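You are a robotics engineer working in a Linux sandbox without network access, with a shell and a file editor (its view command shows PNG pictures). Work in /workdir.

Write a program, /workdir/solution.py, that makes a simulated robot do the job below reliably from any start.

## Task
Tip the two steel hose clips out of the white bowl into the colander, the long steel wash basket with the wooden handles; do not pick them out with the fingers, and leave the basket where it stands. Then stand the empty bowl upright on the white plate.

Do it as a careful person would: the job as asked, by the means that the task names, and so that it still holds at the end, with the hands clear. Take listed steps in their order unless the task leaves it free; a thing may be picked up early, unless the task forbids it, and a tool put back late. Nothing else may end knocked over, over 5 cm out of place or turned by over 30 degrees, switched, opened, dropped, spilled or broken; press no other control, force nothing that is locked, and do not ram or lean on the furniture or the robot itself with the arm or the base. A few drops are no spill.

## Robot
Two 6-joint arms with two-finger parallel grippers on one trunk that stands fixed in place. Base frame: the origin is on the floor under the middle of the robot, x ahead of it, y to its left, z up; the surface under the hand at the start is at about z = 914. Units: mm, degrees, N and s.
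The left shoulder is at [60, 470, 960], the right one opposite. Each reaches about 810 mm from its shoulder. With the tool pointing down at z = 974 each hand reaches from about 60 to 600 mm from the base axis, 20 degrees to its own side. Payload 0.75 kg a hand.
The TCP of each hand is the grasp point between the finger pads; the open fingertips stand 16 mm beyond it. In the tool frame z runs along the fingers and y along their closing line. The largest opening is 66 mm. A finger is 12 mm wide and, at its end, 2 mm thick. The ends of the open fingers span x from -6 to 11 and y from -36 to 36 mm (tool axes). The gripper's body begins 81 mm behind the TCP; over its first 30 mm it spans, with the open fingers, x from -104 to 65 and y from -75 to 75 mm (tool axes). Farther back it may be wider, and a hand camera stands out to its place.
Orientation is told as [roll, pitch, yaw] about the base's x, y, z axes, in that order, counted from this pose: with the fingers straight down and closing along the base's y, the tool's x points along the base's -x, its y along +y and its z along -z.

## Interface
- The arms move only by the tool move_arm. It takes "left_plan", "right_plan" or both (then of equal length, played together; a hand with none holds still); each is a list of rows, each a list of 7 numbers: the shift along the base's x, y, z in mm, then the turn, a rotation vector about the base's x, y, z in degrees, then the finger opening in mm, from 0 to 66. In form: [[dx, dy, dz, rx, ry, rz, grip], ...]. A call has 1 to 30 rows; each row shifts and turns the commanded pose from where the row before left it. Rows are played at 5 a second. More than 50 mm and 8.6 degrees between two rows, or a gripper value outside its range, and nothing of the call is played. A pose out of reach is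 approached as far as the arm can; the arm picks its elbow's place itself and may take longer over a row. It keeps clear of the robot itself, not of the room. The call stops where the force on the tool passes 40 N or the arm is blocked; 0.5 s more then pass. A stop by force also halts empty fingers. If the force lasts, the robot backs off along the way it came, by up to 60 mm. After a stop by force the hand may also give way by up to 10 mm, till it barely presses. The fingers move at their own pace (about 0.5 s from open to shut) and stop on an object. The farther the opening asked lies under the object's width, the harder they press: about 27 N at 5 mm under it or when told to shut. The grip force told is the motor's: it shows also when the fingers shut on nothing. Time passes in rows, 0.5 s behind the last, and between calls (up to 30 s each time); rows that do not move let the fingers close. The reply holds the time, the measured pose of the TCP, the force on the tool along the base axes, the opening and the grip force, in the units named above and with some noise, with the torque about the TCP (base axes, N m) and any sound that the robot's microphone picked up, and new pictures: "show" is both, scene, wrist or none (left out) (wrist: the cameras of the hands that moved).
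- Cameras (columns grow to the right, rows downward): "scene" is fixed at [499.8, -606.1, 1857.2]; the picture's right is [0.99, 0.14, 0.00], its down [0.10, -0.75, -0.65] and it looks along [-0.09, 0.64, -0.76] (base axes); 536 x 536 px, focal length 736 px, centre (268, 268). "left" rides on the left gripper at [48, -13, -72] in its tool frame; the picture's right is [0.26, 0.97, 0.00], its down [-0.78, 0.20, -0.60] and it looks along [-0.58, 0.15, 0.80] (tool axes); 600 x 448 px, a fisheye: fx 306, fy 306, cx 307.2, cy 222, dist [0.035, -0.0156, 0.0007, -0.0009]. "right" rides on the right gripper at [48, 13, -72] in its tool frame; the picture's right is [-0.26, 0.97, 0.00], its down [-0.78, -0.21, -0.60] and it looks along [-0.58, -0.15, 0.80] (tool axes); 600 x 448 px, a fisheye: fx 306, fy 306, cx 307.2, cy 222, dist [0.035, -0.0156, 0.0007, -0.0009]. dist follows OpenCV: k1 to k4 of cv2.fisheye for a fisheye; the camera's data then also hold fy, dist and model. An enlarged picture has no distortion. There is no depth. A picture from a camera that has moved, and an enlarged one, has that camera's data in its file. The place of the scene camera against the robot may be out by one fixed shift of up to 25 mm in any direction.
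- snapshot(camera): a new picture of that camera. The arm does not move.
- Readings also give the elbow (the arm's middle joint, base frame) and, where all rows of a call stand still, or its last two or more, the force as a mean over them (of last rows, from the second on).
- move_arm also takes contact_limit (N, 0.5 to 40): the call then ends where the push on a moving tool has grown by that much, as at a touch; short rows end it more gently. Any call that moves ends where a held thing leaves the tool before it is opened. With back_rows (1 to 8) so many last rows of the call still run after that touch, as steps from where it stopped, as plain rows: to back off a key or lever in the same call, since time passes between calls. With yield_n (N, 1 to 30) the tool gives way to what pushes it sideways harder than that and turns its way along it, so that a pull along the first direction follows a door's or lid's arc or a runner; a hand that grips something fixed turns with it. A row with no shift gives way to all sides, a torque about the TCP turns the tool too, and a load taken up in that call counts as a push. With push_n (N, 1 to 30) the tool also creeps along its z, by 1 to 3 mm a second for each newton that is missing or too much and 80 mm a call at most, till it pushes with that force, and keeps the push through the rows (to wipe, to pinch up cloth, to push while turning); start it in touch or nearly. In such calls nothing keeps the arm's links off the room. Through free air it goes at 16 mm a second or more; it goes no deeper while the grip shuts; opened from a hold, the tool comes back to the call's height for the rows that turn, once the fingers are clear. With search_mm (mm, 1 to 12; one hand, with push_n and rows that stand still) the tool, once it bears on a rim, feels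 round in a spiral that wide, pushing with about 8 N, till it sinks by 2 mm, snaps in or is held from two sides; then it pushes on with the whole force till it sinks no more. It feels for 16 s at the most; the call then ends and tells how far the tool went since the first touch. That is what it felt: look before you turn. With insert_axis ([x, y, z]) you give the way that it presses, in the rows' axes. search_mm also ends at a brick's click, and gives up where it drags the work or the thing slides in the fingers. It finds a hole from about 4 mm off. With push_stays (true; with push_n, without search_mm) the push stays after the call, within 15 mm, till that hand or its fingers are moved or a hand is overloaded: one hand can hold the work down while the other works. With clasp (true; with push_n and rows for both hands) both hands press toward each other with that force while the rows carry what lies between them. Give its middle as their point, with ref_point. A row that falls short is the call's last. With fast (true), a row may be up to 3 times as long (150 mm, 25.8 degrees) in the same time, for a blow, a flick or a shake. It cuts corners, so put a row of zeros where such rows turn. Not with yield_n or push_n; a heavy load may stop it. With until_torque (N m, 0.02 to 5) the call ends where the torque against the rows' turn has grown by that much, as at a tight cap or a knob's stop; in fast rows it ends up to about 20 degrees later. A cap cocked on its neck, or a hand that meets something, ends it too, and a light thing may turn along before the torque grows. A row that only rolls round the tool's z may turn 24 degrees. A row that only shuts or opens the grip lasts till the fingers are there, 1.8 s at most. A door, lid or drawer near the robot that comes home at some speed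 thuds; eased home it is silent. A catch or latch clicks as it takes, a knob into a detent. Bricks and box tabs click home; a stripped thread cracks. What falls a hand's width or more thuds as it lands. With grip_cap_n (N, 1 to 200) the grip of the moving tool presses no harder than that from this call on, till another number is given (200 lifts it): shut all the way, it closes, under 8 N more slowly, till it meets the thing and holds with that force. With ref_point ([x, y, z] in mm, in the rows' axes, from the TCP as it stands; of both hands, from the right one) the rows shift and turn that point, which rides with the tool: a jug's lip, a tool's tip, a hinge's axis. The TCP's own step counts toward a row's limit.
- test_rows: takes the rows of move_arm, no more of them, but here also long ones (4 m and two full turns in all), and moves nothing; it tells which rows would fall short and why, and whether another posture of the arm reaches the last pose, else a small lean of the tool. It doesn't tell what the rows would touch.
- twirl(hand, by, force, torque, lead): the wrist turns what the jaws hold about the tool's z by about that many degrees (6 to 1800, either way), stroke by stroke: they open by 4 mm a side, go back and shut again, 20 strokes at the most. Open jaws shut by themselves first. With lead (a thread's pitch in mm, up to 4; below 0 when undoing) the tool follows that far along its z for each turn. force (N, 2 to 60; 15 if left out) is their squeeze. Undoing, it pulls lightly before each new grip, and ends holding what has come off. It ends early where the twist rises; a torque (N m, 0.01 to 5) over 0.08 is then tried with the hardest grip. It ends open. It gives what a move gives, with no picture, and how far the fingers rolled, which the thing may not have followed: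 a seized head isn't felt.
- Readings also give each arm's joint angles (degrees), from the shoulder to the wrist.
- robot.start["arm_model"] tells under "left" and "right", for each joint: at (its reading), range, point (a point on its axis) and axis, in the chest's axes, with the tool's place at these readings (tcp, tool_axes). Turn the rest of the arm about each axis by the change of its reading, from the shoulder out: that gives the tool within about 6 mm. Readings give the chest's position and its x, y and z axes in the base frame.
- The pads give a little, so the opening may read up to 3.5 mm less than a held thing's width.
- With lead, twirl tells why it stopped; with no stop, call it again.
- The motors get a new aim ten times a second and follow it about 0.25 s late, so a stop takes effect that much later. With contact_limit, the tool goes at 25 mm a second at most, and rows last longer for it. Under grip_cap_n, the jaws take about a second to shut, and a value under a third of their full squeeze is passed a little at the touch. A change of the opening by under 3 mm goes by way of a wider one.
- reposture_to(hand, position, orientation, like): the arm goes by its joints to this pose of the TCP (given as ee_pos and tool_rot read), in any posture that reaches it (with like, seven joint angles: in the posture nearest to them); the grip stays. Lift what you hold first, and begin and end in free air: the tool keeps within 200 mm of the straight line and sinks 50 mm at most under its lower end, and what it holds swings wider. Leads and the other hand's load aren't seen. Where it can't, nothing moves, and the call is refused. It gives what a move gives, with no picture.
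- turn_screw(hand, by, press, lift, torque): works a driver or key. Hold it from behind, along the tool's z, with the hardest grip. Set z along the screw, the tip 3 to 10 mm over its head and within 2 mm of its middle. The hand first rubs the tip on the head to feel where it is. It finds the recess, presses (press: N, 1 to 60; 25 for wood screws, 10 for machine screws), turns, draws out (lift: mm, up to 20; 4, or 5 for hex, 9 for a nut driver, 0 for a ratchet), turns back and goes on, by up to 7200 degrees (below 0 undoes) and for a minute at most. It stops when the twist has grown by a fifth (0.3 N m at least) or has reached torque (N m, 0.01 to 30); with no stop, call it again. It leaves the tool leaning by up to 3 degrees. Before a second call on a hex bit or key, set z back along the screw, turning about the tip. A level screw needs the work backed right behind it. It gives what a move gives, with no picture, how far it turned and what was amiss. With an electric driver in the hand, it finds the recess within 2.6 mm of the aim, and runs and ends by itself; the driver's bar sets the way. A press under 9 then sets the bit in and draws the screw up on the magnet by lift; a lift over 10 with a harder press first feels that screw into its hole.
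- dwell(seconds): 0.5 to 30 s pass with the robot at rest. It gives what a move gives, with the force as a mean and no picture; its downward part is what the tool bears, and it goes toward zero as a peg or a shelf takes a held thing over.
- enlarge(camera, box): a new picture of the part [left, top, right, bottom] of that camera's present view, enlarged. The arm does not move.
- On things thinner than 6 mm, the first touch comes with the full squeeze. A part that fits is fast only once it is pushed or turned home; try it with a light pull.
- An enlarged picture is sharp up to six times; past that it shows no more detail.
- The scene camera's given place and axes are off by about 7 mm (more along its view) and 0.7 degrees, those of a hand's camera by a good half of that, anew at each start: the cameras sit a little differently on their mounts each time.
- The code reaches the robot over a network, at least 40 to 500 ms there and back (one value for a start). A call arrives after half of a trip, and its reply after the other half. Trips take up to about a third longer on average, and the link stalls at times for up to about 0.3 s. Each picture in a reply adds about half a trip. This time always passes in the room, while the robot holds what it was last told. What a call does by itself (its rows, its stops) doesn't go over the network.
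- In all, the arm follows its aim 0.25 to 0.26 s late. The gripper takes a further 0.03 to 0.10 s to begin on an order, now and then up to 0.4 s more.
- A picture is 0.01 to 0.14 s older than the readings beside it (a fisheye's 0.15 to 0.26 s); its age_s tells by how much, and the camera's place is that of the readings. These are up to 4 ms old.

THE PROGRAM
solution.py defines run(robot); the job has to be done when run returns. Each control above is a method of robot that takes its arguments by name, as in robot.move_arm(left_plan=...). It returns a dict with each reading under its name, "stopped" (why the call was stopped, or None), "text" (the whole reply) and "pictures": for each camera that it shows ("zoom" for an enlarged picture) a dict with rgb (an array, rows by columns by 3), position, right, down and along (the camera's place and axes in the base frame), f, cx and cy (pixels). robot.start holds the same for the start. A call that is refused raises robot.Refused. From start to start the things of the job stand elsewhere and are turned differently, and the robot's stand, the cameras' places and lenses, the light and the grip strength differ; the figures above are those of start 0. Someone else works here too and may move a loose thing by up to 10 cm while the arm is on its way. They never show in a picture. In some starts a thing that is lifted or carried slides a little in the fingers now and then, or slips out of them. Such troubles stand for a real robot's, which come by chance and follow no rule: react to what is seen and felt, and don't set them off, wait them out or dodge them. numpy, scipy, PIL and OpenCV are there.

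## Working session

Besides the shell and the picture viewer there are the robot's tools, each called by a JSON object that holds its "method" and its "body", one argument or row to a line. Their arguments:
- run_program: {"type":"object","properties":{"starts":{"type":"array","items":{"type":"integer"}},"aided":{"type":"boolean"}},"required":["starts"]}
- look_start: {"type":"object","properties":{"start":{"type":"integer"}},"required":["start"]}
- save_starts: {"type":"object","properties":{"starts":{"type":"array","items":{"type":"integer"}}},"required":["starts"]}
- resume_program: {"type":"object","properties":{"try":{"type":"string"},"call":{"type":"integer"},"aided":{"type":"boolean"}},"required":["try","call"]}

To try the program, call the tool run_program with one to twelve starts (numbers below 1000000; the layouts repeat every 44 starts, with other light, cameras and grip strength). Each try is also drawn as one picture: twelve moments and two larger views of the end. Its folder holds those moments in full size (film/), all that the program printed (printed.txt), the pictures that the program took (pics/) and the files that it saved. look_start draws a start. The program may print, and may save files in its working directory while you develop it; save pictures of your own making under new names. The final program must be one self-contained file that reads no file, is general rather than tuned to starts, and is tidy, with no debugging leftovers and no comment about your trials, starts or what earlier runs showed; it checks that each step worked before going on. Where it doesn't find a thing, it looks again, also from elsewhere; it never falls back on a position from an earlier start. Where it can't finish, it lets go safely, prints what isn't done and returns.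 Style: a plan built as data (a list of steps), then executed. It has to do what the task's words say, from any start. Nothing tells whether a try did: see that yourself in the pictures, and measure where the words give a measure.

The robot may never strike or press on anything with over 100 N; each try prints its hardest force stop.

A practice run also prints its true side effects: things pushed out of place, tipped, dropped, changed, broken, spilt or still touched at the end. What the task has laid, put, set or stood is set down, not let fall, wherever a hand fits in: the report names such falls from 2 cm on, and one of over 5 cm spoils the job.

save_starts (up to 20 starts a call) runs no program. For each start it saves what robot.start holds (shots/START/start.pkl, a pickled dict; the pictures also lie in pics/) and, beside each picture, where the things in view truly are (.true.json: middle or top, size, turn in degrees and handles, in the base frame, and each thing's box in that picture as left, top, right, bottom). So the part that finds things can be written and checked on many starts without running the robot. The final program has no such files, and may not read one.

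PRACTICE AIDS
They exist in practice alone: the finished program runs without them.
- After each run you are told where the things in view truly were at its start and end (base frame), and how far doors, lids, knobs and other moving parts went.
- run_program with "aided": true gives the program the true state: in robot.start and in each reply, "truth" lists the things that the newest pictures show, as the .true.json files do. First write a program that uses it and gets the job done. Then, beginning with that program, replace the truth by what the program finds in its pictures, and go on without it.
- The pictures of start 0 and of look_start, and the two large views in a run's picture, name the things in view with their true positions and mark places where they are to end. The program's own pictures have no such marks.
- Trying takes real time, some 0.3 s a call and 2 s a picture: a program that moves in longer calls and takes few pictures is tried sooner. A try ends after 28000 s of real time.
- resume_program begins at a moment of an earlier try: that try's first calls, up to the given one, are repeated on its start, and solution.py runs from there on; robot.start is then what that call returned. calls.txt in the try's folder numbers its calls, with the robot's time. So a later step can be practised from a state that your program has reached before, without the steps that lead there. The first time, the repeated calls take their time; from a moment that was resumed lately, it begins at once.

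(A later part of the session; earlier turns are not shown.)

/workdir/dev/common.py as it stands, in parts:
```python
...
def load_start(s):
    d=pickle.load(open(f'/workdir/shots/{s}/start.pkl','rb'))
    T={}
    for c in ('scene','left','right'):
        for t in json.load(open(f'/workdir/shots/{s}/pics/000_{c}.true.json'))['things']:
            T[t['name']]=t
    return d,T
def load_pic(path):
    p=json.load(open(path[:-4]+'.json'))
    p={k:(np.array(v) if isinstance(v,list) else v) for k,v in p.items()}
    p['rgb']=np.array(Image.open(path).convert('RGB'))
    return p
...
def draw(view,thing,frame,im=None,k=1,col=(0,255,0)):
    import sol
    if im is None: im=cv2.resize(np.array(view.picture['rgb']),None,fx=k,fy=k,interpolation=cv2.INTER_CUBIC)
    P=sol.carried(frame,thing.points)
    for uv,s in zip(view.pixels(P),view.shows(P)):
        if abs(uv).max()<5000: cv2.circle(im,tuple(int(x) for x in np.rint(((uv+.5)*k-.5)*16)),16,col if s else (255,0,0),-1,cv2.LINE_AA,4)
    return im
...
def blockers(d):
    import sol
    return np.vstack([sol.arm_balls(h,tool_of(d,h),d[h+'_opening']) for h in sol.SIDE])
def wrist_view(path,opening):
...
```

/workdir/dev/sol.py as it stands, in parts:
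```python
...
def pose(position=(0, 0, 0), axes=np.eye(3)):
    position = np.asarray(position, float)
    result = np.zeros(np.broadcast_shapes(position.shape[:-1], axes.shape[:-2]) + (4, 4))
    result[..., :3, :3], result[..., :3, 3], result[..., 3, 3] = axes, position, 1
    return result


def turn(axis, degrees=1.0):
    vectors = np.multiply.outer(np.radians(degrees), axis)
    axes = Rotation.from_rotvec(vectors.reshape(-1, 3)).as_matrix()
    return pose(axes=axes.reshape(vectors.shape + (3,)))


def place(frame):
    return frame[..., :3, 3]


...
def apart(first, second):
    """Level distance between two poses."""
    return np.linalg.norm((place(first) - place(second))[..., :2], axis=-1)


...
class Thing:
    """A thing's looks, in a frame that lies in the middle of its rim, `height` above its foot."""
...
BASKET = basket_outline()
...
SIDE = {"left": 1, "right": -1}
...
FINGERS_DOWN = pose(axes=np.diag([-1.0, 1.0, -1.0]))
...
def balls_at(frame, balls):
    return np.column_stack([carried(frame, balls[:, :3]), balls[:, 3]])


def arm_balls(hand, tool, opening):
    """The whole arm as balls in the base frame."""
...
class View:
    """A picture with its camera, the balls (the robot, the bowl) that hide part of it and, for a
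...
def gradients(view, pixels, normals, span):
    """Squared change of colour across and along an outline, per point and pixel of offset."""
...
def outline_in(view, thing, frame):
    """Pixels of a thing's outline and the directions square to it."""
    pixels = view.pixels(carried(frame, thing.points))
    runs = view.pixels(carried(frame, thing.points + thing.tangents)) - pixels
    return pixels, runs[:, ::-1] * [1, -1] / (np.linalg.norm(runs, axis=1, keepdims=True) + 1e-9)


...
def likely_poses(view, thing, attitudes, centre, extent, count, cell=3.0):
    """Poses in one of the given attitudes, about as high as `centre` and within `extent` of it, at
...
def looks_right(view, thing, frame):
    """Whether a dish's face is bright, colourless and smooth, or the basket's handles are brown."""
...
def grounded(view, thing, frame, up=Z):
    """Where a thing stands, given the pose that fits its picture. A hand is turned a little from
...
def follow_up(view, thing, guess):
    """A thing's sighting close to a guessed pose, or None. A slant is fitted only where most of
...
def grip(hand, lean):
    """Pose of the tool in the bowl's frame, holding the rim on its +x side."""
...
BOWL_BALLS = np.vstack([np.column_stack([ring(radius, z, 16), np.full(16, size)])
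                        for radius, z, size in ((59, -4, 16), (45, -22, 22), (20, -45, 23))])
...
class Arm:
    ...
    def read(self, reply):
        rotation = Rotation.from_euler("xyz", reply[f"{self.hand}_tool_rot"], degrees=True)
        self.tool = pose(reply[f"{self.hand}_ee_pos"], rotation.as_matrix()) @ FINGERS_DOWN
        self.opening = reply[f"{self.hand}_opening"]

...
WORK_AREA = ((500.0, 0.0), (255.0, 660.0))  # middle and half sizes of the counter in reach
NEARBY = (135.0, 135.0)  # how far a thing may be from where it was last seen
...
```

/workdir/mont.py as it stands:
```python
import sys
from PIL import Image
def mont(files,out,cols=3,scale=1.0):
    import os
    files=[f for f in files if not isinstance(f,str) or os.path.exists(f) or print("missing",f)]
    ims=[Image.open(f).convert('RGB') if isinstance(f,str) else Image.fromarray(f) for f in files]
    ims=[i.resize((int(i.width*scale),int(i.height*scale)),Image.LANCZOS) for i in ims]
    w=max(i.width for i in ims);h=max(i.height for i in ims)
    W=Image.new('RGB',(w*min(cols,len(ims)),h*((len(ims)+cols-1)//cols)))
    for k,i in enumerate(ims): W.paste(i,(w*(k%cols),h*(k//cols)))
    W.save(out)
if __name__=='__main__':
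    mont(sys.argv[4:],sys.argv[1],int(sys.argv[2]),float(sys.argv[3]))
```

View /tmp/m.png

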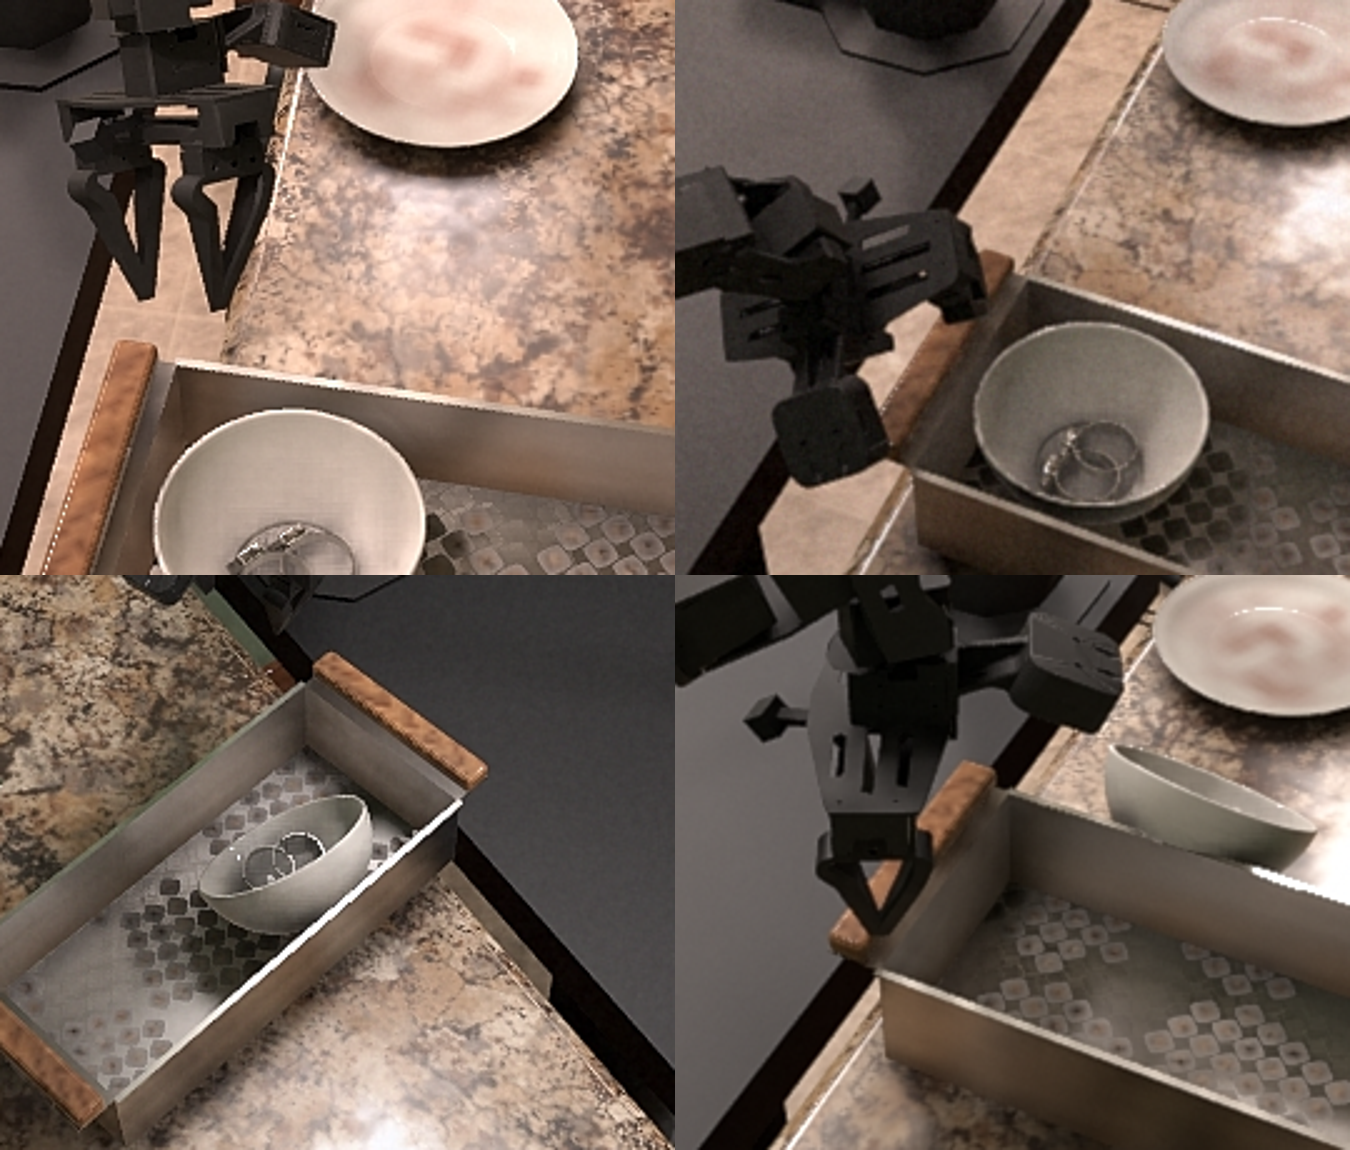

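```bash
cd /workdir && sed -n '/rehearsed/,/^POUR/p' runs/014_start13/log.txt | cut -c1-150;  sed -n '/rehearsed/,/not certain/p' runs/014_start56/log.txt | cut -c1-150 | grep -v clutter
```

```text
PRINT Setback: rehearsed drop.
  mv 31 l [ 300.  470. 1154.] e [-0. -1. -4.] q [463.  -0. 109.  -0.] F 17 op 66.0 B [316. -68. 965.] 31
SURVEY 56.0
  see 33 bowl scene no [ 317. -131.  981.] z 98 sl 0 sup 0.26 sh 1.00 True err [  1. -63.]
  see 34 bowl scene no [ 302. -103.  981.] z -97 sl 0 sup 0.13 sh 1.00 True err [-14. -35.]
  see 35 bowl scene no [ 763. -614.  981.] z 106 sl 0 sup 0.18 sh 1.00 False err [ 447. -546.]
  see 36 bowl scene OK [ 312. -109.  981.] z 21 sl 31 sup 0.77 sh 1.00 True err [ -4. -41.]
  see 37 plate scene OK [387. 385. 933.] z 13 sl 0 sup 0.92 sh 0.60 True err [ -7. -10.]
  see 37 basket scene OK [ 407. -112. 1000.] z 21 sl 0 sup 0.49 sh 1.00 True err [-12.  -8.] yaw -3.2
CALIBRATE 56.0
PLAN [('grasp', 'right', 15), ('lift', 'right'), ('pour', 'right'), ('stand_on_counter', 'right', array([423.,  85., 981.])), ('release', 'right'), ('
GRASP 56.0
  mv 38 r [ 387. -155. 1095.] e [ 0. -2. -2.] q [565. -37. 110.  41.] F 18 op 66.0 B [316. -68. 965.] 31
  mount [-1.  3. -0.]
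  see 39 bowl wrist no [ 308.  -44. 1015.] z 17 sl 19 sup 0.48 sh 0.89 True err [-8. 24.]
  see 39 bowl wrist OK [314. -87. 998.] z 18 sl 32 sup 0.93 sh 0.90 True err [ -2. -19.]
  see 41 bowl scene no [ 317. -131.  981.] z 101 sl 0 sup 0.28 sh 1.00 True err [  1. -63.]
  see 42 bowl scene no [ 308. -109.  981.] z -22 sl 0 sup 0.13 sh 1.00 True err [ -8. -41.]
  see 43 bowl scene no [ 287. -126.  981.] z 133 sl 0 sup 0.10 sh 1.00 True err [-29. -58.]
  see 44 basket scene OK [ 383. -110. 1000.] z 22 sl 0 sup 0.53 sh 1.00 True err [-36.  -6.] yaw -3.2
  mv 45 r [ 390. -115. 1041.] e [ 0. -2.  2.] q [554. -38. 100.  41.] F 9 op 66.0 B [316. -68. 965.] 31
  see 46 bowl wrist no [ 316.  -70. 1025.] z 34 sl 21 sup 0.31 sh 0.62 True err [-0. -2.]
  see 46 bowl wrist OK [314. -81. 996.] z 17 sl 31 sup 0.93 sh 0.57 True err [ -2. -13.]
  mv 47 r [ 395. -110. 1001.] e [-1.  2.  0.] q [545. -38.  95.  45.] F 8 op 66.0 B [316. -68. 965.] 31
  mv 49 r [374. -93. 962.] e [ 0. -1. -4.] q [527. -37.  88.  47.] F 10 op 46.0 B [316. -68. 965.] 31
  mv 51 r [374. -94. 960.] e [ 0. -2. -5.] q [527. -37.  88.  47.] F 9 op 9.0 B [318. -68. 964.] 29
  held 52 [-0.  5. -0.] [ 9. -0.] tilt 34
  clutter 52 61
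LIFT 88.2
  mv 53 r [ 340. -142. 1019.] e [  5.   2. -28.] q [567. -16. 120.  21.] F 15 op 8.8 B [ 285. -114. 1008.] 9
  held 54 [3. 4. 8.] [2. 2.] tilt 8
  clutter 54 41
POUR 91.6
PRINT Setback: rehearsed drop.
  mv 27 l [ 306.  469. 1150.] e [ 6. -1. -8.] q [465.  -1. 109.  -0.] F 7 op 65.9 B [405.  79. 948.] 0
SURVEY 49.4
  see 29 bowl scene OK [404.  78. 981.] z 11 sl 0 sup 0.93 sh 1.00 True err [-1. -1.]
  see 30 plate scene OK [377. 337. 933.] z 7 sl 0 sup 0.93 sh 1.00 True err [0. 1.]
  see 30 basket scene OK [ 470.  -83. 1000.] z 17 sl 0 sup 0.45 sh 1.00 True err [0. 1.] yaw 0.5
CALIBRATE 49.4
  mv 31 l [ 325.  138. 1094.] e [-1.  2. -3.] q [ 419.  -12.   50. -105.] F 8 op 65.9 B [405.  79. 948.] 0
  see 32 bowl wrist OK [402.  74. 986.] z 11 sl 3 sup 0.95 sh 0.83 True err [-3. -5.]
  see 34 bowl scene OK [404.  77. 981.] z 11 sl 0 sup 0.94 sh 1.00 True err [-1. -2.]
PLAN [('grasp', 'left', 25), ('lift', 'left'), ('pour', 'left'), ('stand_on_plate', 'left'), ('release', 'left'), ('sight_bowl', 'left'), ('park', 'le
GRASP 62.6
  mv 35 l [ 347.  158. 1097.] e [-1.  2. -5.] q [440. -31.  63. -70.] F 15 op 65.9 B [405.  79. 948.] 0
  see 36 bowl wrist OK [406.  77. 985.] z 5 sl 2 sup 0.91 sh 0.82 True err [ 1. -2.]
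  see 38 bowl scene OK [399.  68. 981.] z -4 sl 0 sup 0.92 sh 0.88 True err [ -6. -11.]
  see 39 basket scene OK [ 469.  -85. 1000.] z 9 sl 0 sup 0.42 sh 0.88 True err [-1. -1.] yaw 0.6
  mv 40 l [ 355.  140. 1029.] e [ 1.  2. -0.] q [410. -34.  50. -63.] F 6 op 65.9 B [405.  79. 948.] 0
  see 41 bowl wrist OK [405.  77. 982.] z 4 sl 2 sup 0.91 sh 0.77 True err [-0. -2.]
  mv 42 l [351. 144. 991.] e [-1. -1.  1.] q [386. -39.  45. -57.] F 7 op 65.9 B [405.  79. 948.] 0
  mv 44 l [356. 121. 951.] e [-1.  3. -5.] q [385. -42.  38. -53.] F 10 op 45.9 B [405.  79. 948.] 0
  mv 46 l [357. 119. 952.] e [ 0.  2. -4.] q [386. -43.  38. -52.] F 10 op 10.7 B [408.  83. 951.] 6
  held 47 [ 2. -6.  9.] [ 4. -4.] tilt 6
LIFT 82.6
  mv 48 l [ 357.  143. 1004.] e [  0.   2. -28.] q [419. -26.  53. -70.] F 14 op 10.0 B [407. 111. 990.] 8
  held 49 [ 1. -9.  5.] [-0. -6.] tilt 6
POUR 85.6
  mv 50 l [ 316.  -53. 1085.] e [  1.   1. -16.] q [ 550.   -4.   62. -108.] F 28 op 10.0 B [ 374.  -78. 1072.] 3
  held 51 [ 0. -9.  4.] [-0. -6.] tilt 2
  see 52 basket scene no [ 484.  -10. 1000.] z -52 sl 0 sup 0.21 sh 0.98 True err [14. 74.] yaw 2.1
  see 52 basket scene OK [ 469.  -83. 1000.] z 9 sl 0 sup 0.34 sh 0.77 True err [-1.  1.] yaw 0.5
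  mv 53 l [ 308.  -61. 1104.] e [  3.  -2. -13.] q [ 548.  -51.   66. -103.] F 8 op 10.0 B [ 352.  -91. 1074.] 44
  held 54 [-1. -9.  3.] [-0. -6.] tilt 43
  see 55 basket scene OK [ 484.  -13. 1000.] z -46 sl 0 sup 0.29 sh 0.82 True err [14. 71.] yaw 1.0
  mv 56 l [ 319.  -60. 1064.] e [  5.  -5. -38.] q [ 553.   -4.   62. -108.] F 23 op 10.0 B [ 376.  -84. 1050.] 5
  mv 57 l [ 325.    1. 1070.] e [  1.  -6. -32.] q [ 511.    2.   57. -117.] F 24 op 10.0 B [ 387.  -13. 1056.] 6
  held 58 [ 1. -8.  4.] [-0. -6.] tilt 3
  see 59 basket scene OK [ 485.  -13. 1000.] z -47 sl 0 sup 0.26 sh 0.79 True err [15. 71.] yaw 0.6
  mv 60 l [ 319.    3. 1108.] e [  2.   0. -14.] q [ 521.  -46.   68. -110.] F 23 op 10.0 B [ 365.  -19. 1073.] 44
  held 61 [-1. -9.  2.] [-0. -6.] tilt 42
  see 62 basket scene OK [ 470.  -83. 1000.] z 7 sl 0 sup 0.35 sh 0.67 True err [0. 1.] yaw 0.7
  mv 63 l [ 328.    1. 1070.] e [  4.  -5. -32.] q [ 514.    2.   58. -118.] F 24 op 10.0 B [ 390.  -12. 1056.] 6
  mv 64 l [ 316.  -52. 1087.] e [  2.   0. -16.] q [ 552.   -3.   63. -109.] F 29 op 10.0 B [ 374.  -76. 1075.] 4
  held 65 [ 1. -9.  4.] [-0. -6.] tilt 2
  see 66 basket scene no [ 485.  -14. 1000.] z -47 sl 0 sup 0.19 sh 0.99 True err [15. 70.] yaw 0.7
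  see 66 basket scene OK [ 469.  -84. 1000.] z 8 sl 0 sup 0.37 sh 0.77 True err [-1.  0.] yaw 0.5
  mv 67 l [ 308.  -60. 1106.] e [  3.  -2. -11.] q [ 548.  -51.   67. -103.] F 1 op 10.0 B [ 353.  -91. 1077.] 44
  held 68 [ -1. -10.   4.] [-1. -6.] tilt 43
  see 69 basket scene OK [ 486.  -12. 1000.] z -40 sl 0 sup 0.39 sh 0.84 True err [16. 72.] yaw -1.3
  mv 70 l [ 321.  -60. 1062.] e [  5.  -6. -39.] q [ 551.   -4.   61. -107.] F 30 op 10.0 B [ 378.  -84. 1048.] 5
PRINT Setback: the basket's place is not certain.
```

```bash
cd /workdir/dev && cat > t28.py <<'P'
# collect scene pictures with arm poses and the basket as first seen
from common import *
from sol import *
import sol,glob,re
cases=[]
HOME={h:pose((300,470*SIDE[h],1158))@FINGERS_DOWN for h in SIDE}
for d in sorted(glob.glob('../runs/0*')):
    if not os.path.exists(d+'/log.txt') or not os.path.exists(d+'/pics/000_left.png') or d[8:11]<'009' or d.endswith('014_start13'): continue
    L=open(d+'/log.txt').read().split('\n')
    P=sorted(f for f in glob.glob(d+'/pics/*.png') if not os.path.basename(f).startswith('000'))
    calls=[l.split() for l in open(d+'/calls.txt') if l[0].isdigit()]
    n=[int(c[0]) for c in calls if c[3] in('snapshot','enlarge')]
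    if len(n)!=len(P): print('mismatch',d,len(n),len(P)); continue
    pic=dict(zip(n,P))
    v=View(load_pic(P[0]),np.vstack([arm_balls(h,HOME[h],66) for h in SIDE]))
    g=next(likely_poses(v,BASKET,turn(Z,np.arange(-90,90,2.5)),np.array([500,0,1000.]),WORK_AREA[1],1))
    s0=follow_up(v,BASKET,g);B0=grounded(v,BASKET,s0.pose)
    stage=None;seen=set()
    for l in L:
        w=l.split()
        if w and w[0].isupper() and w[0]!='PRINT' and w[0]!='PLAN': stage=w[0]
        if w[:1]==['see'] and w[2:4]==['basket','scene'] and stage in('GRASP','POUR') and w[1] not in seen:
            seen.add(w[1]);k=int(w[1])
            wf=[pic[i] for i in n if i<k and ('left' in pic[i] or 'right' in pic[i])][-1]
            h='left' if 'left' in wf else 'right';o='left' if h=='right' else 'right'
            tool=wrist_view(wf,10).tool
            bl=[arm_balls(h,tool,10 if stage=='POUR' else 66),arm_balls(o,HOME[o],66)]
            if stage=='POUR': bl.append(balls_at(tool@np.linalg.inv(grip(h,25)),BOWL_BALLS+[0,0,0,6]))
            cases.append((pic[k],stage,np.vstack(bl),B0,s0.pose))
pickle.dump(cases,open('basket.pkl','wb'));print(len(cases))
P
python t28.py; cat > t29.py <<'P'
from common import *
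from sol import *
import sol
C=pickle.load(open('basket.pkl','rb'));ims=[]
F=[];f0=sol.fit
def ff(*a):
    r=f0(*a);F.append(r);return r
sol.fit=ff
for f,stage,bl,B0,S0 in C:
    v=View(load_pic(f),bl,correction=place(B0)-place(S0));out=[];bad=False;im=None
    for i,g in enumerate(likely_poses(v,BASKET,turn(Z,np.arange(-90,90,2.5)),place(B0),NEARBY,3)):
        s=follow_up(v,BASKET,g);r=F[-1];e=apart(grounded(v,BASKET,r.pose),B0)
        out.append('%s e%d z%d s%.2f sh%.2f %d'%('OK' if s else 'no',e,r.pose[2,3]-1000,r.support,r.share,looks_right(v,BASKET,r.pose)))
        if (s and e>18) or (i==0 and (e>10 or not s)):
            bad=True;im=draw(v,BASKET,r.pose,im,k=2)
    if bad: print(f[8:],stage,' | '.join(out));ims.append(im[300:1000,200:1000])
if ims: mont(ims[-6:],'/tmp/m.png',3,0.7)
P
python t29.py
```

```text
104
009_start1/pics/016_scene.png GRASP OK e0 z-2 s0.50 sh1.00 1 | OK e24 z2 s0.37 sh1.00 1 | no e24 z2 s0.17 sh1.00 1
009_start1/pics/029_scene.png POUR OK e1 z0 s0.47 sh0.70 1 | OK e28 z16 s0.31 sh0.72 1 | no e56 z-66 s0.09 sh0.75 1
009_start1/pics/053_scene.png GRASP OK e0 z-1 s0.46 sh0.97 1 | OK e23 z2 s0.31 sh0.93 1 | no e24 z3 s0.18 sh0.99 1
009_start11/pics/079_scene.png GRASP OK e0 z1 s0.50 sh0.66 1 | OK e33 z0 s0.40 sh0.65 1 | no e42 z1 s0.15 sh0.74 1
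009_start11/pics/117_scene.png GRASP OK e0 z2 s0.54 sh1.00 1 | OK e34 z9 s0.34 sh1.00 1 | no e33 z27 s0.22 sh1.00 0
009_start11/pics/145_scene.png GRASP OK e0 z-3 s0.55 sh1.00 1 | OK e35 z7 s0.38 sh1.00 1 | no e34 z30 s0.24 sh1.00 0
009_start14/pics/027_scene.png POUR OK e7 z-33 s0.60 sh0.81 1 | no e39 z-2 s0.26 sh0.86 0 | OK e34 z-33 s0.30 sh0.85 1
009_start4/pics/014_scene.png GRASP OK e1 z4 s0.74 sh1.00 1 | OK e23 z6 s0.38 sh1.00 1 | no e25 z-1 s0.43 sh1.00 0
011_start11/pics/070_scene.png GRASP OK e0 z-2 s0.56 sh1.00 1 | OK e35 z8 s0.37 sh1.00 1 | no e34 z31 s0.22 sh1.00 0
011_start15/pics/014_scene.png GRASP OK e0 z0 s0.53 sh1.00 1 | OK e35 z12 s0.28 sh1.00 1 | no e33 z7 s0.22 sh1.00 1
011_start15/pics/030_scene.png POUR OK e0 z-2 s0.52 sh0.86 1 | OK e34 z13 s0.32 sh0.87 1 | no e43 z-17 s0.12 sh0.91 1
011_start15/pics/034_scene.png POUR OK e0 z-2 s0.50 sh0.87 1 | OK e35 z12 s0.30 sh0.88 1 | no e43 z-15 s0.16 sh0.89 1
011_start17/pics/030_scene.png POUR OK e1 z-1 s0.37 sh0.86 1 | OK e26 z32 s0.25 sh0.86 1 | no e46 z-2 s0.06 sh0.88 1
011_start17/pics/034_scene.png POUR OK e0 z-1 s0.41 sh0.89 1 | OK e26 z32 s0.30 sh0.90 1 | no e42 z17 s0.09 sh0.89 1
011_start17/pics/057_scene.png GRASP OK e1 z-3 s0.41 sh1.00 1 | OK e34 z4 s0.26 sh1.00 1 | no e56 z-59 s0.07 sh1.00 1
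011_start3/pics/014_scene.png GRASP OK e0 z-1 s0.65 sh1.00 1 | no e24 z-7 s0.36 sh1.00 0 | OK e32 z0 s0.43 sh1.00 1
011_start3/pics/030_scene.png POUR OK e0 z0 s0.56 sh0.87 1 | no e24 z-9 s0.27 sh0.85 0 | OK e31 z0 s0.34 sh0.87 1
011_start3/pics/034_scene.png POUR OK e0 z0 s0.57 sh0.90 1 | OK e27 z-7 s0.28 sh0.86 1 | OK e32 z0 s0.34 sh0.90 1
012_start1/pics/015_scene.png GRASP OK e0 z1 s0.51 sh1.00 1 | OK e29 z15 s0.42 sh1.00 1 | no e25 z2 s0.18 sh1.00 1
012_start1/pics/031_scene.png POUR OK e3 z7 s0.41 sh0.71 1 | OK e27 z13 s0.28 sh0.72 1 | no e11 z0 s0.12 sh0.76 1
012_start1/pics/035_scene.png POUR OK e3 z8 s0.40 sh0.68 1 | OK e27 z12 s0.26 sh0.70 1 | no e25 z1 s0.10 sh0.70 1
012_start1/pics/061_scene.png GRASP OK e1 z0 s0.46 sh0.97 1 | OK e29 z17 s0.40 sh0.91 1 | no e25 z3 s0.20 sh0.99 1
012_start11/pics/040_scene.png POUR OK e1 z-5 s0.52 sh0.88 1 | no e52 z-19 s0.17 sh0.93 1 | OK e35 z6 s0.25 sh0.88 1
012_start11/pics/063_scene.png GRASP OK e0 z-1 s0.55 sh1.00 1 | OK e34 z9 s0.34 sh1.00 1 | no e33 z29 s0.21 sh1.00 0
012_start11/pics/102_scene.png GRASP OK e0 z0 s0.53 sh1.00 1 | OK e35 z10 s0.32 sh1.00 1 | no e34 z32 s0.17 sh1.00 0
012_start11/pics/136_scene.png GRASP OK e0 z0 s0.55 sh1.00 1 | OK e34 z7 s0.34 sh1.00 1 | no e33 z30 s0.21 sh1.00 0
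012_start14/pics/030_scene.png POUR OK e7 z-31 s0.58 sh0.80 1 | no e39 z0 s0.26 sh0.87 0 | OK e34 z-34 s0.31 sh0.82 1
012_start14/pics/034_scene.png POUR OK e7 z-31 s0.60 sh0.84 1 | no e39 z-1 s0.26 sh0.90 0 | OK e34 z-33 s0.28 sh0.86 1
012_start55/pics/016_scene.png GRASP OK e3 z0 s0.44 sh0.66 1 | no e91 z2 s-0.01 sh0.79 1 | OK e69 z-44 s0.31 sh0.67 1
012_start99/pics/031_scene.png POUR OK e3 z-13 s0.61 sh0.88 1 | no e35 z16 s0.26 sh0.83 0 | OK e19 z-16 s0.27 sh0.88 1
013_start11/pics/040_scene.png POUR OK e1 z-5 s0.51 sh0.88 1 | OK e34 z8 s0.26 sh0.88 1 | no e51 z-3 s0.14 sh0.91 1
013_start11/pics/064_scene.png GRASP OK e0 z1 s0.53 sh1.00 1 | OK e34 z11 s0.34 sh1.00 1 | no e34 z31 s0.19 sh1.00 0
013_start136/pics/014_scene.png GRASP OK e0 z0 s0.61 sh0.99 1 | OK e28 z10 s0.46 sh0.91 1 | OK e17 z13 s0.43 sh1.00 1
013_start136/pics/030_scene.png POUR OK e0 z0 s0.54 sh0.82 1 | OK e28 z10 s0.46 sh0.74 1 | no e24 z-2 s0.30 sh0.84 0
013_start136/pics/034_scene.png POUR OK e0 z2 s0.54 sh0.80 1 | OK e30 z3 s0.45 sh0.72 1 | no e24 z0 s0.33 sh0.84 0
013_start137/pics/014_scene.png GRASP OK e0 z3 s0.46 sh1.00 1 | OK e34 z6 s0.29 sh1.00 1 | no e22 z-9 s0.22 sh1.00 1
014_start0/pics/014_scene.png GRASP OK e6 z-24 s0.64 sh1.00 1 | OK e25 z3 s0.49 sh1.00 1 | OK e38 z8 s0.28 sh1.00 1
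014_start5/pics/014_scene.png GRASP OK e0 z0 s0.68 sh1.00 1 | OK e20 z23 s0.33 sh1.00 1 | OK e31 z30 s0.37 sh0.96 1
014_start56/pics/067_scene.png POUR OK e3 z-9 s0.39 sh0.70 1 | OK e66 z-50 s0.29 sh0.80 1 | no e90 z-9 s0.01 sh0.93 1
014_start56/pics/084_scene.png POUR OK e3 z-9 s0.38 sh0.70 1 | OK e66 z-49 s0.29 sh0.80 1 | no e90 z-8 s-0.00 sh0.93 1
014_start56/pics/127_scene.png POUR no e7 z17 s0.18 sh0.70 1 | no e66 z-40 s0.21 sh0.79 1 | no e87 z-23 s-0.00 sh0.87 1
014_start56/pics/137_scene.png POUR OK e11 z15 s0.27 sh0.70 1 | no e67 z-41 s0.22 sh0.80 1 | no e87 z-25 s-0.01 sh0.88 1
014_start9/pics/014_scene.png GRASP OK e0 z1 s0.62 sh1.00 1 | OK e28 z11 s0.38 sh0.98 1 | no e22 z-9 s0.45 sh1.00 0
```

View /tmp/m.png

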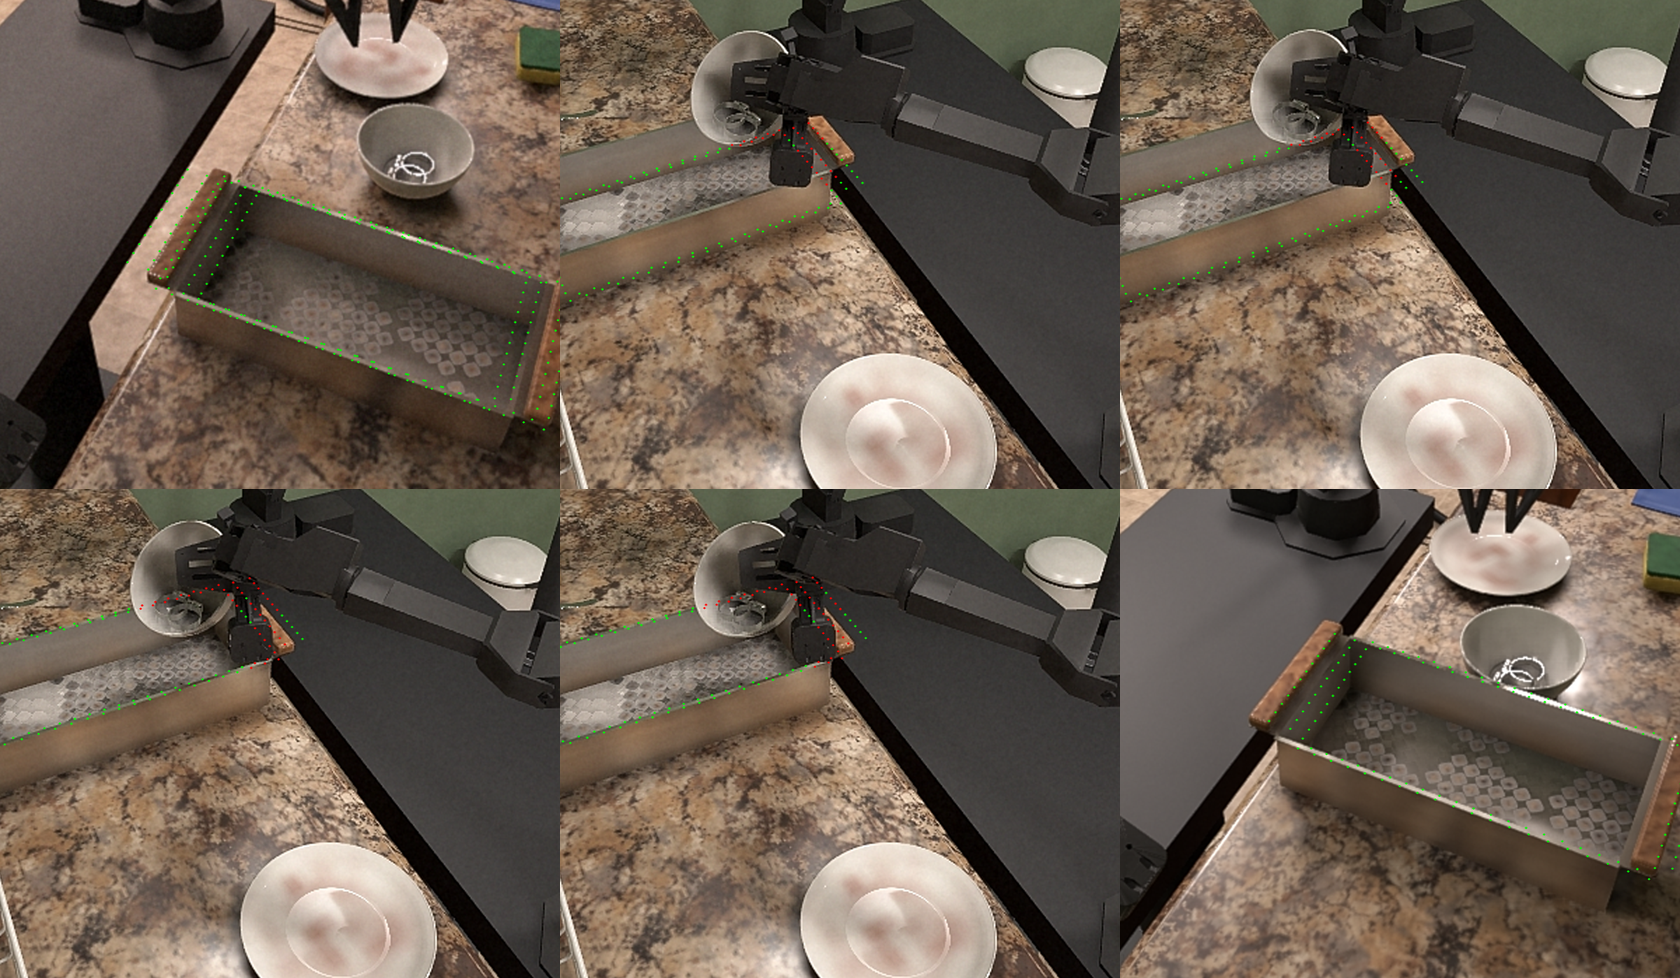

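```bash
cd /workdir/dev && cat > t30.py <<'P'
from common import *
from sol import *
import sol
S=[]
for s in list(range(20))+list(range(44,64))+list(range(88,108)):
    d,T=load_start(s);v=View(d['pictures']['scene'],blockers(d))
    g=next(likely_poses(v,BASKET,turn(Z,np.arange(-90,90,2.5)),np.array([500,0,1000.]),WORK_AREA[1],1))
    S.append((v,follow_up(v,BASKET,g).pose))
def sup(th):
    o=[]
    for v,P in S:
        a,b=gradients(v,*outline_in(v,th,P),1);o.append(((a-8*b)/(a+8*b+2)).max(1).mean())
    return np.mean(o)
for y in (78,81,84,87,90):
    print(y,[round(float(sup(Thing('b',np.array([[x,sg*y,z] for sg in(-1,1) for x in np.linspace(-160,160,20)],float),np.tile(X,(40,1))))),2) for z in (-78,-81,-84,-87,-90,-93)])
for x in (172,176,180,184,188):
    print(x,[round(float(sup(Thing('b',np.array([[sg*x,y,z] for sg in(-1,1) for y in np.linspace(-70,70,12)],float),np.tile(Y,(24,1))))),2) for z in (-78,-81,-84,-87,-90,-93)])
for y in (80,83,86,89,92):
    print('rim',y,round(float(sup(Thing('b',np.array([[x,sg*y,0] for sg in(-1,1) for x in np.linspace(-160,160,20)],float),np.tile(X,(40,1))))),2))
P
python t30.py
```

```text
78 [-0.04, -0.1, -0.12, -0.13, -0.18, -0.25]
81 [0.13, -0.01, -0.12, -0.2, -0.27, -0.34]
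84 [0.23, 0.11, -0.1, -0.28, -0.39, -0.42]
87 [0.17, 0.05, -0.1, -0.26, -0.36, -0.41]
90 [0.01, -0.05, -0.08, -0.13, -0.21, -0.3]
172 [-0.38, -0.39, -0.39, -0.39, -0.38, -0.4]
176 [-0.27, -0.32, -0.36, -0.37, -0.36, -0.36]
180 [-0.06, -0.1, -0.17, -0.24, -0.29, -0.32]
184 [-0.01, -0.02, -0.04, -0.07, -0.12, -0.19]
188 [0.03, 0.02, 0.02, 0.01, -0.01, -0.05]
rim 80 0.14
rim 83 0.46
rim 86 0.72
rim 89 0.7
rim 92 0.47
```

```bash
cd /workdir/dev && python - <<'P'
s=open('t30.py').read()
s=s[:s.index('for y in (78')]+'''
def sup2(y,z,near,ends=False):
    o=[]
    for v,P in S:
        e=place(np.linalg.inv(P)@pose(v.eye));sg=np.sign(e[0 if ends else 1])*near
        th=Thing('b',np.array([[sg*y,t*.44,z] if ends else [t,sg*y,z] for t in np.linspace(-160,160,20)],float),np.tile(Y if ends else X,(20,1)))
        a,b=gradients(v,*outline_in(v,th,P),1);o.append(((a-8*b)/(a+8*b+2)).max(1).mean())
    return round(float(np.mean(o)),2)
Zs=(-66,-69,-72,-75,-78,-81,-84)
print(Zs)
for near in (1,-1):
    for y in (82,85,88): print(near,y,[sup2(y,z,near) for z in Zs])
for near in (1,-1):
    for y in (182,186,190,194): print('ends',near,y,[sup2(y,z,near,1) for z in Zs])
print('rim')
for near in (1,-1):
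    print(near,[(y,sup2(y,0,near)) for y in range(80,96,2)])
for near in (1,-1):
  for z in (0,8):
    print(near,z,[(y,sup2(y,z,near,1)) for y in range(176,228,3)])
'''
exec(s)
P
```

```text
(-66, -69, -72, -75, -78, -81, -84)
1 82 [0.09, 0.13, 0.16, 0.16, 0.14, 0.1, 0.02]
1 85 [0.17, 0.17, 0.15, 0.11, 0.05, -0.07, -0.26]
1 88 [0.15, 0.1, 0.04, -0.06, -0.22, -0.41, -0.53]
-1 82 [0.44, 0.44, 0.42, 0.37, 0.23, -0.03, -0.23]
-1 85 [0.44, 0.45, 0.44, 0.44, 0.41, 0.29, 0.07]
-1 88 [0.4, 0.43, 0.45, 0.44, 0.44, 0.43, 0.34]
ends 1 182 [0.02, 0.01, -0.02, -0.03, -0.03, -0.04, -0.05]
ends 1 186 [0.07, 0.08, 0.08, 0.08, 0.08, 0.06, 0.04]
ends 1 190 [0.12, 0.11, 0.11, 0.09, 0.08, 0.05, 0.03]
ends 1 194 [0.04, 0.02, 0.0, -0.03, -0.05, -0.05, -0.07]
ends -1 182 [-0.04, -0.04, -0.04, -0.03, -0.02, -0.05, -0.1]
ends -1 186 [-0.07, -0.04, -0.03, -0.03, -0.03, -0.02, -0.02]
ends -1 190 [-0.17, -0.13, -0.1, -0.07, -0.05, -0.04, -0.03]
ends -1 194 [-0.22, -0.2, -0.18, -0.16, -0.13, -0.1, -0.08]
rim
1 [(80, -0.2), (82, 0.07), (84, 0.34), (86, 0.66), (88, 0.75), (90, 0.75), (92, 0.64), (94, 0.24)]
-1 [(80, 0.47), (82, 0.64), (84, 0.75), (86, 0.78), (88, 0.72), (90, 0.56), (92, 0.3), (94, -0.07)]
1 0 [(176, -0.2), (179, 0.14), (182, 0.4), (185, 0.45), (188, 0.51), (191, 0.45), (194, 0.34), (197, 0.05), (200, -0.21), (203, -0.31), (206, -0.37), (209, -0.29), (212, -0.15), (215, 0.13), (218, 0.23), (221, 0.08), (224, -0.19), (227, -0.39)]
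1 8 [(176, -0.2), (179, 0.01), (182, 0.27), (185, 0.42), (188, 0.51), (191, 0.53), (194, 0.43), (197, 0.13), (200, -0.25), (203, -0.4), (206, -0.44), (209, -0.3), (212, -0.14), (215, 0.22), (218, 0.27), (221, 0.11), (224, -0.21), (227, -0.38)]
-1 0 [(176, 0.44), (179, 0.66), (182, 0.68), (185, 0.53), (188, 0.52), (191, 0.58), (194, 0.65), (197, 0.67), (200, 0.52), (203, 0.25), (206, -0.12), (209, -0.35), (212, -0.47), (215, -0.34), (218, 0.1), (221, 0.41), (224, 0.4), (227, 0.25)]
-1 8 [(176, 0.62), (179, 0.59), (182, 0.43), (185, 0.53), (188, 0.62), (191, 0.7), (194, 0.64), (197, 0.47), (200, 0.15), (203, -0.3), (206, -0.5), (209, -0.5), (212, -0.16), (215, 0.4), (218, 0.48), (221, 0.35), (224, 0.1), (227, -0.19)]
```

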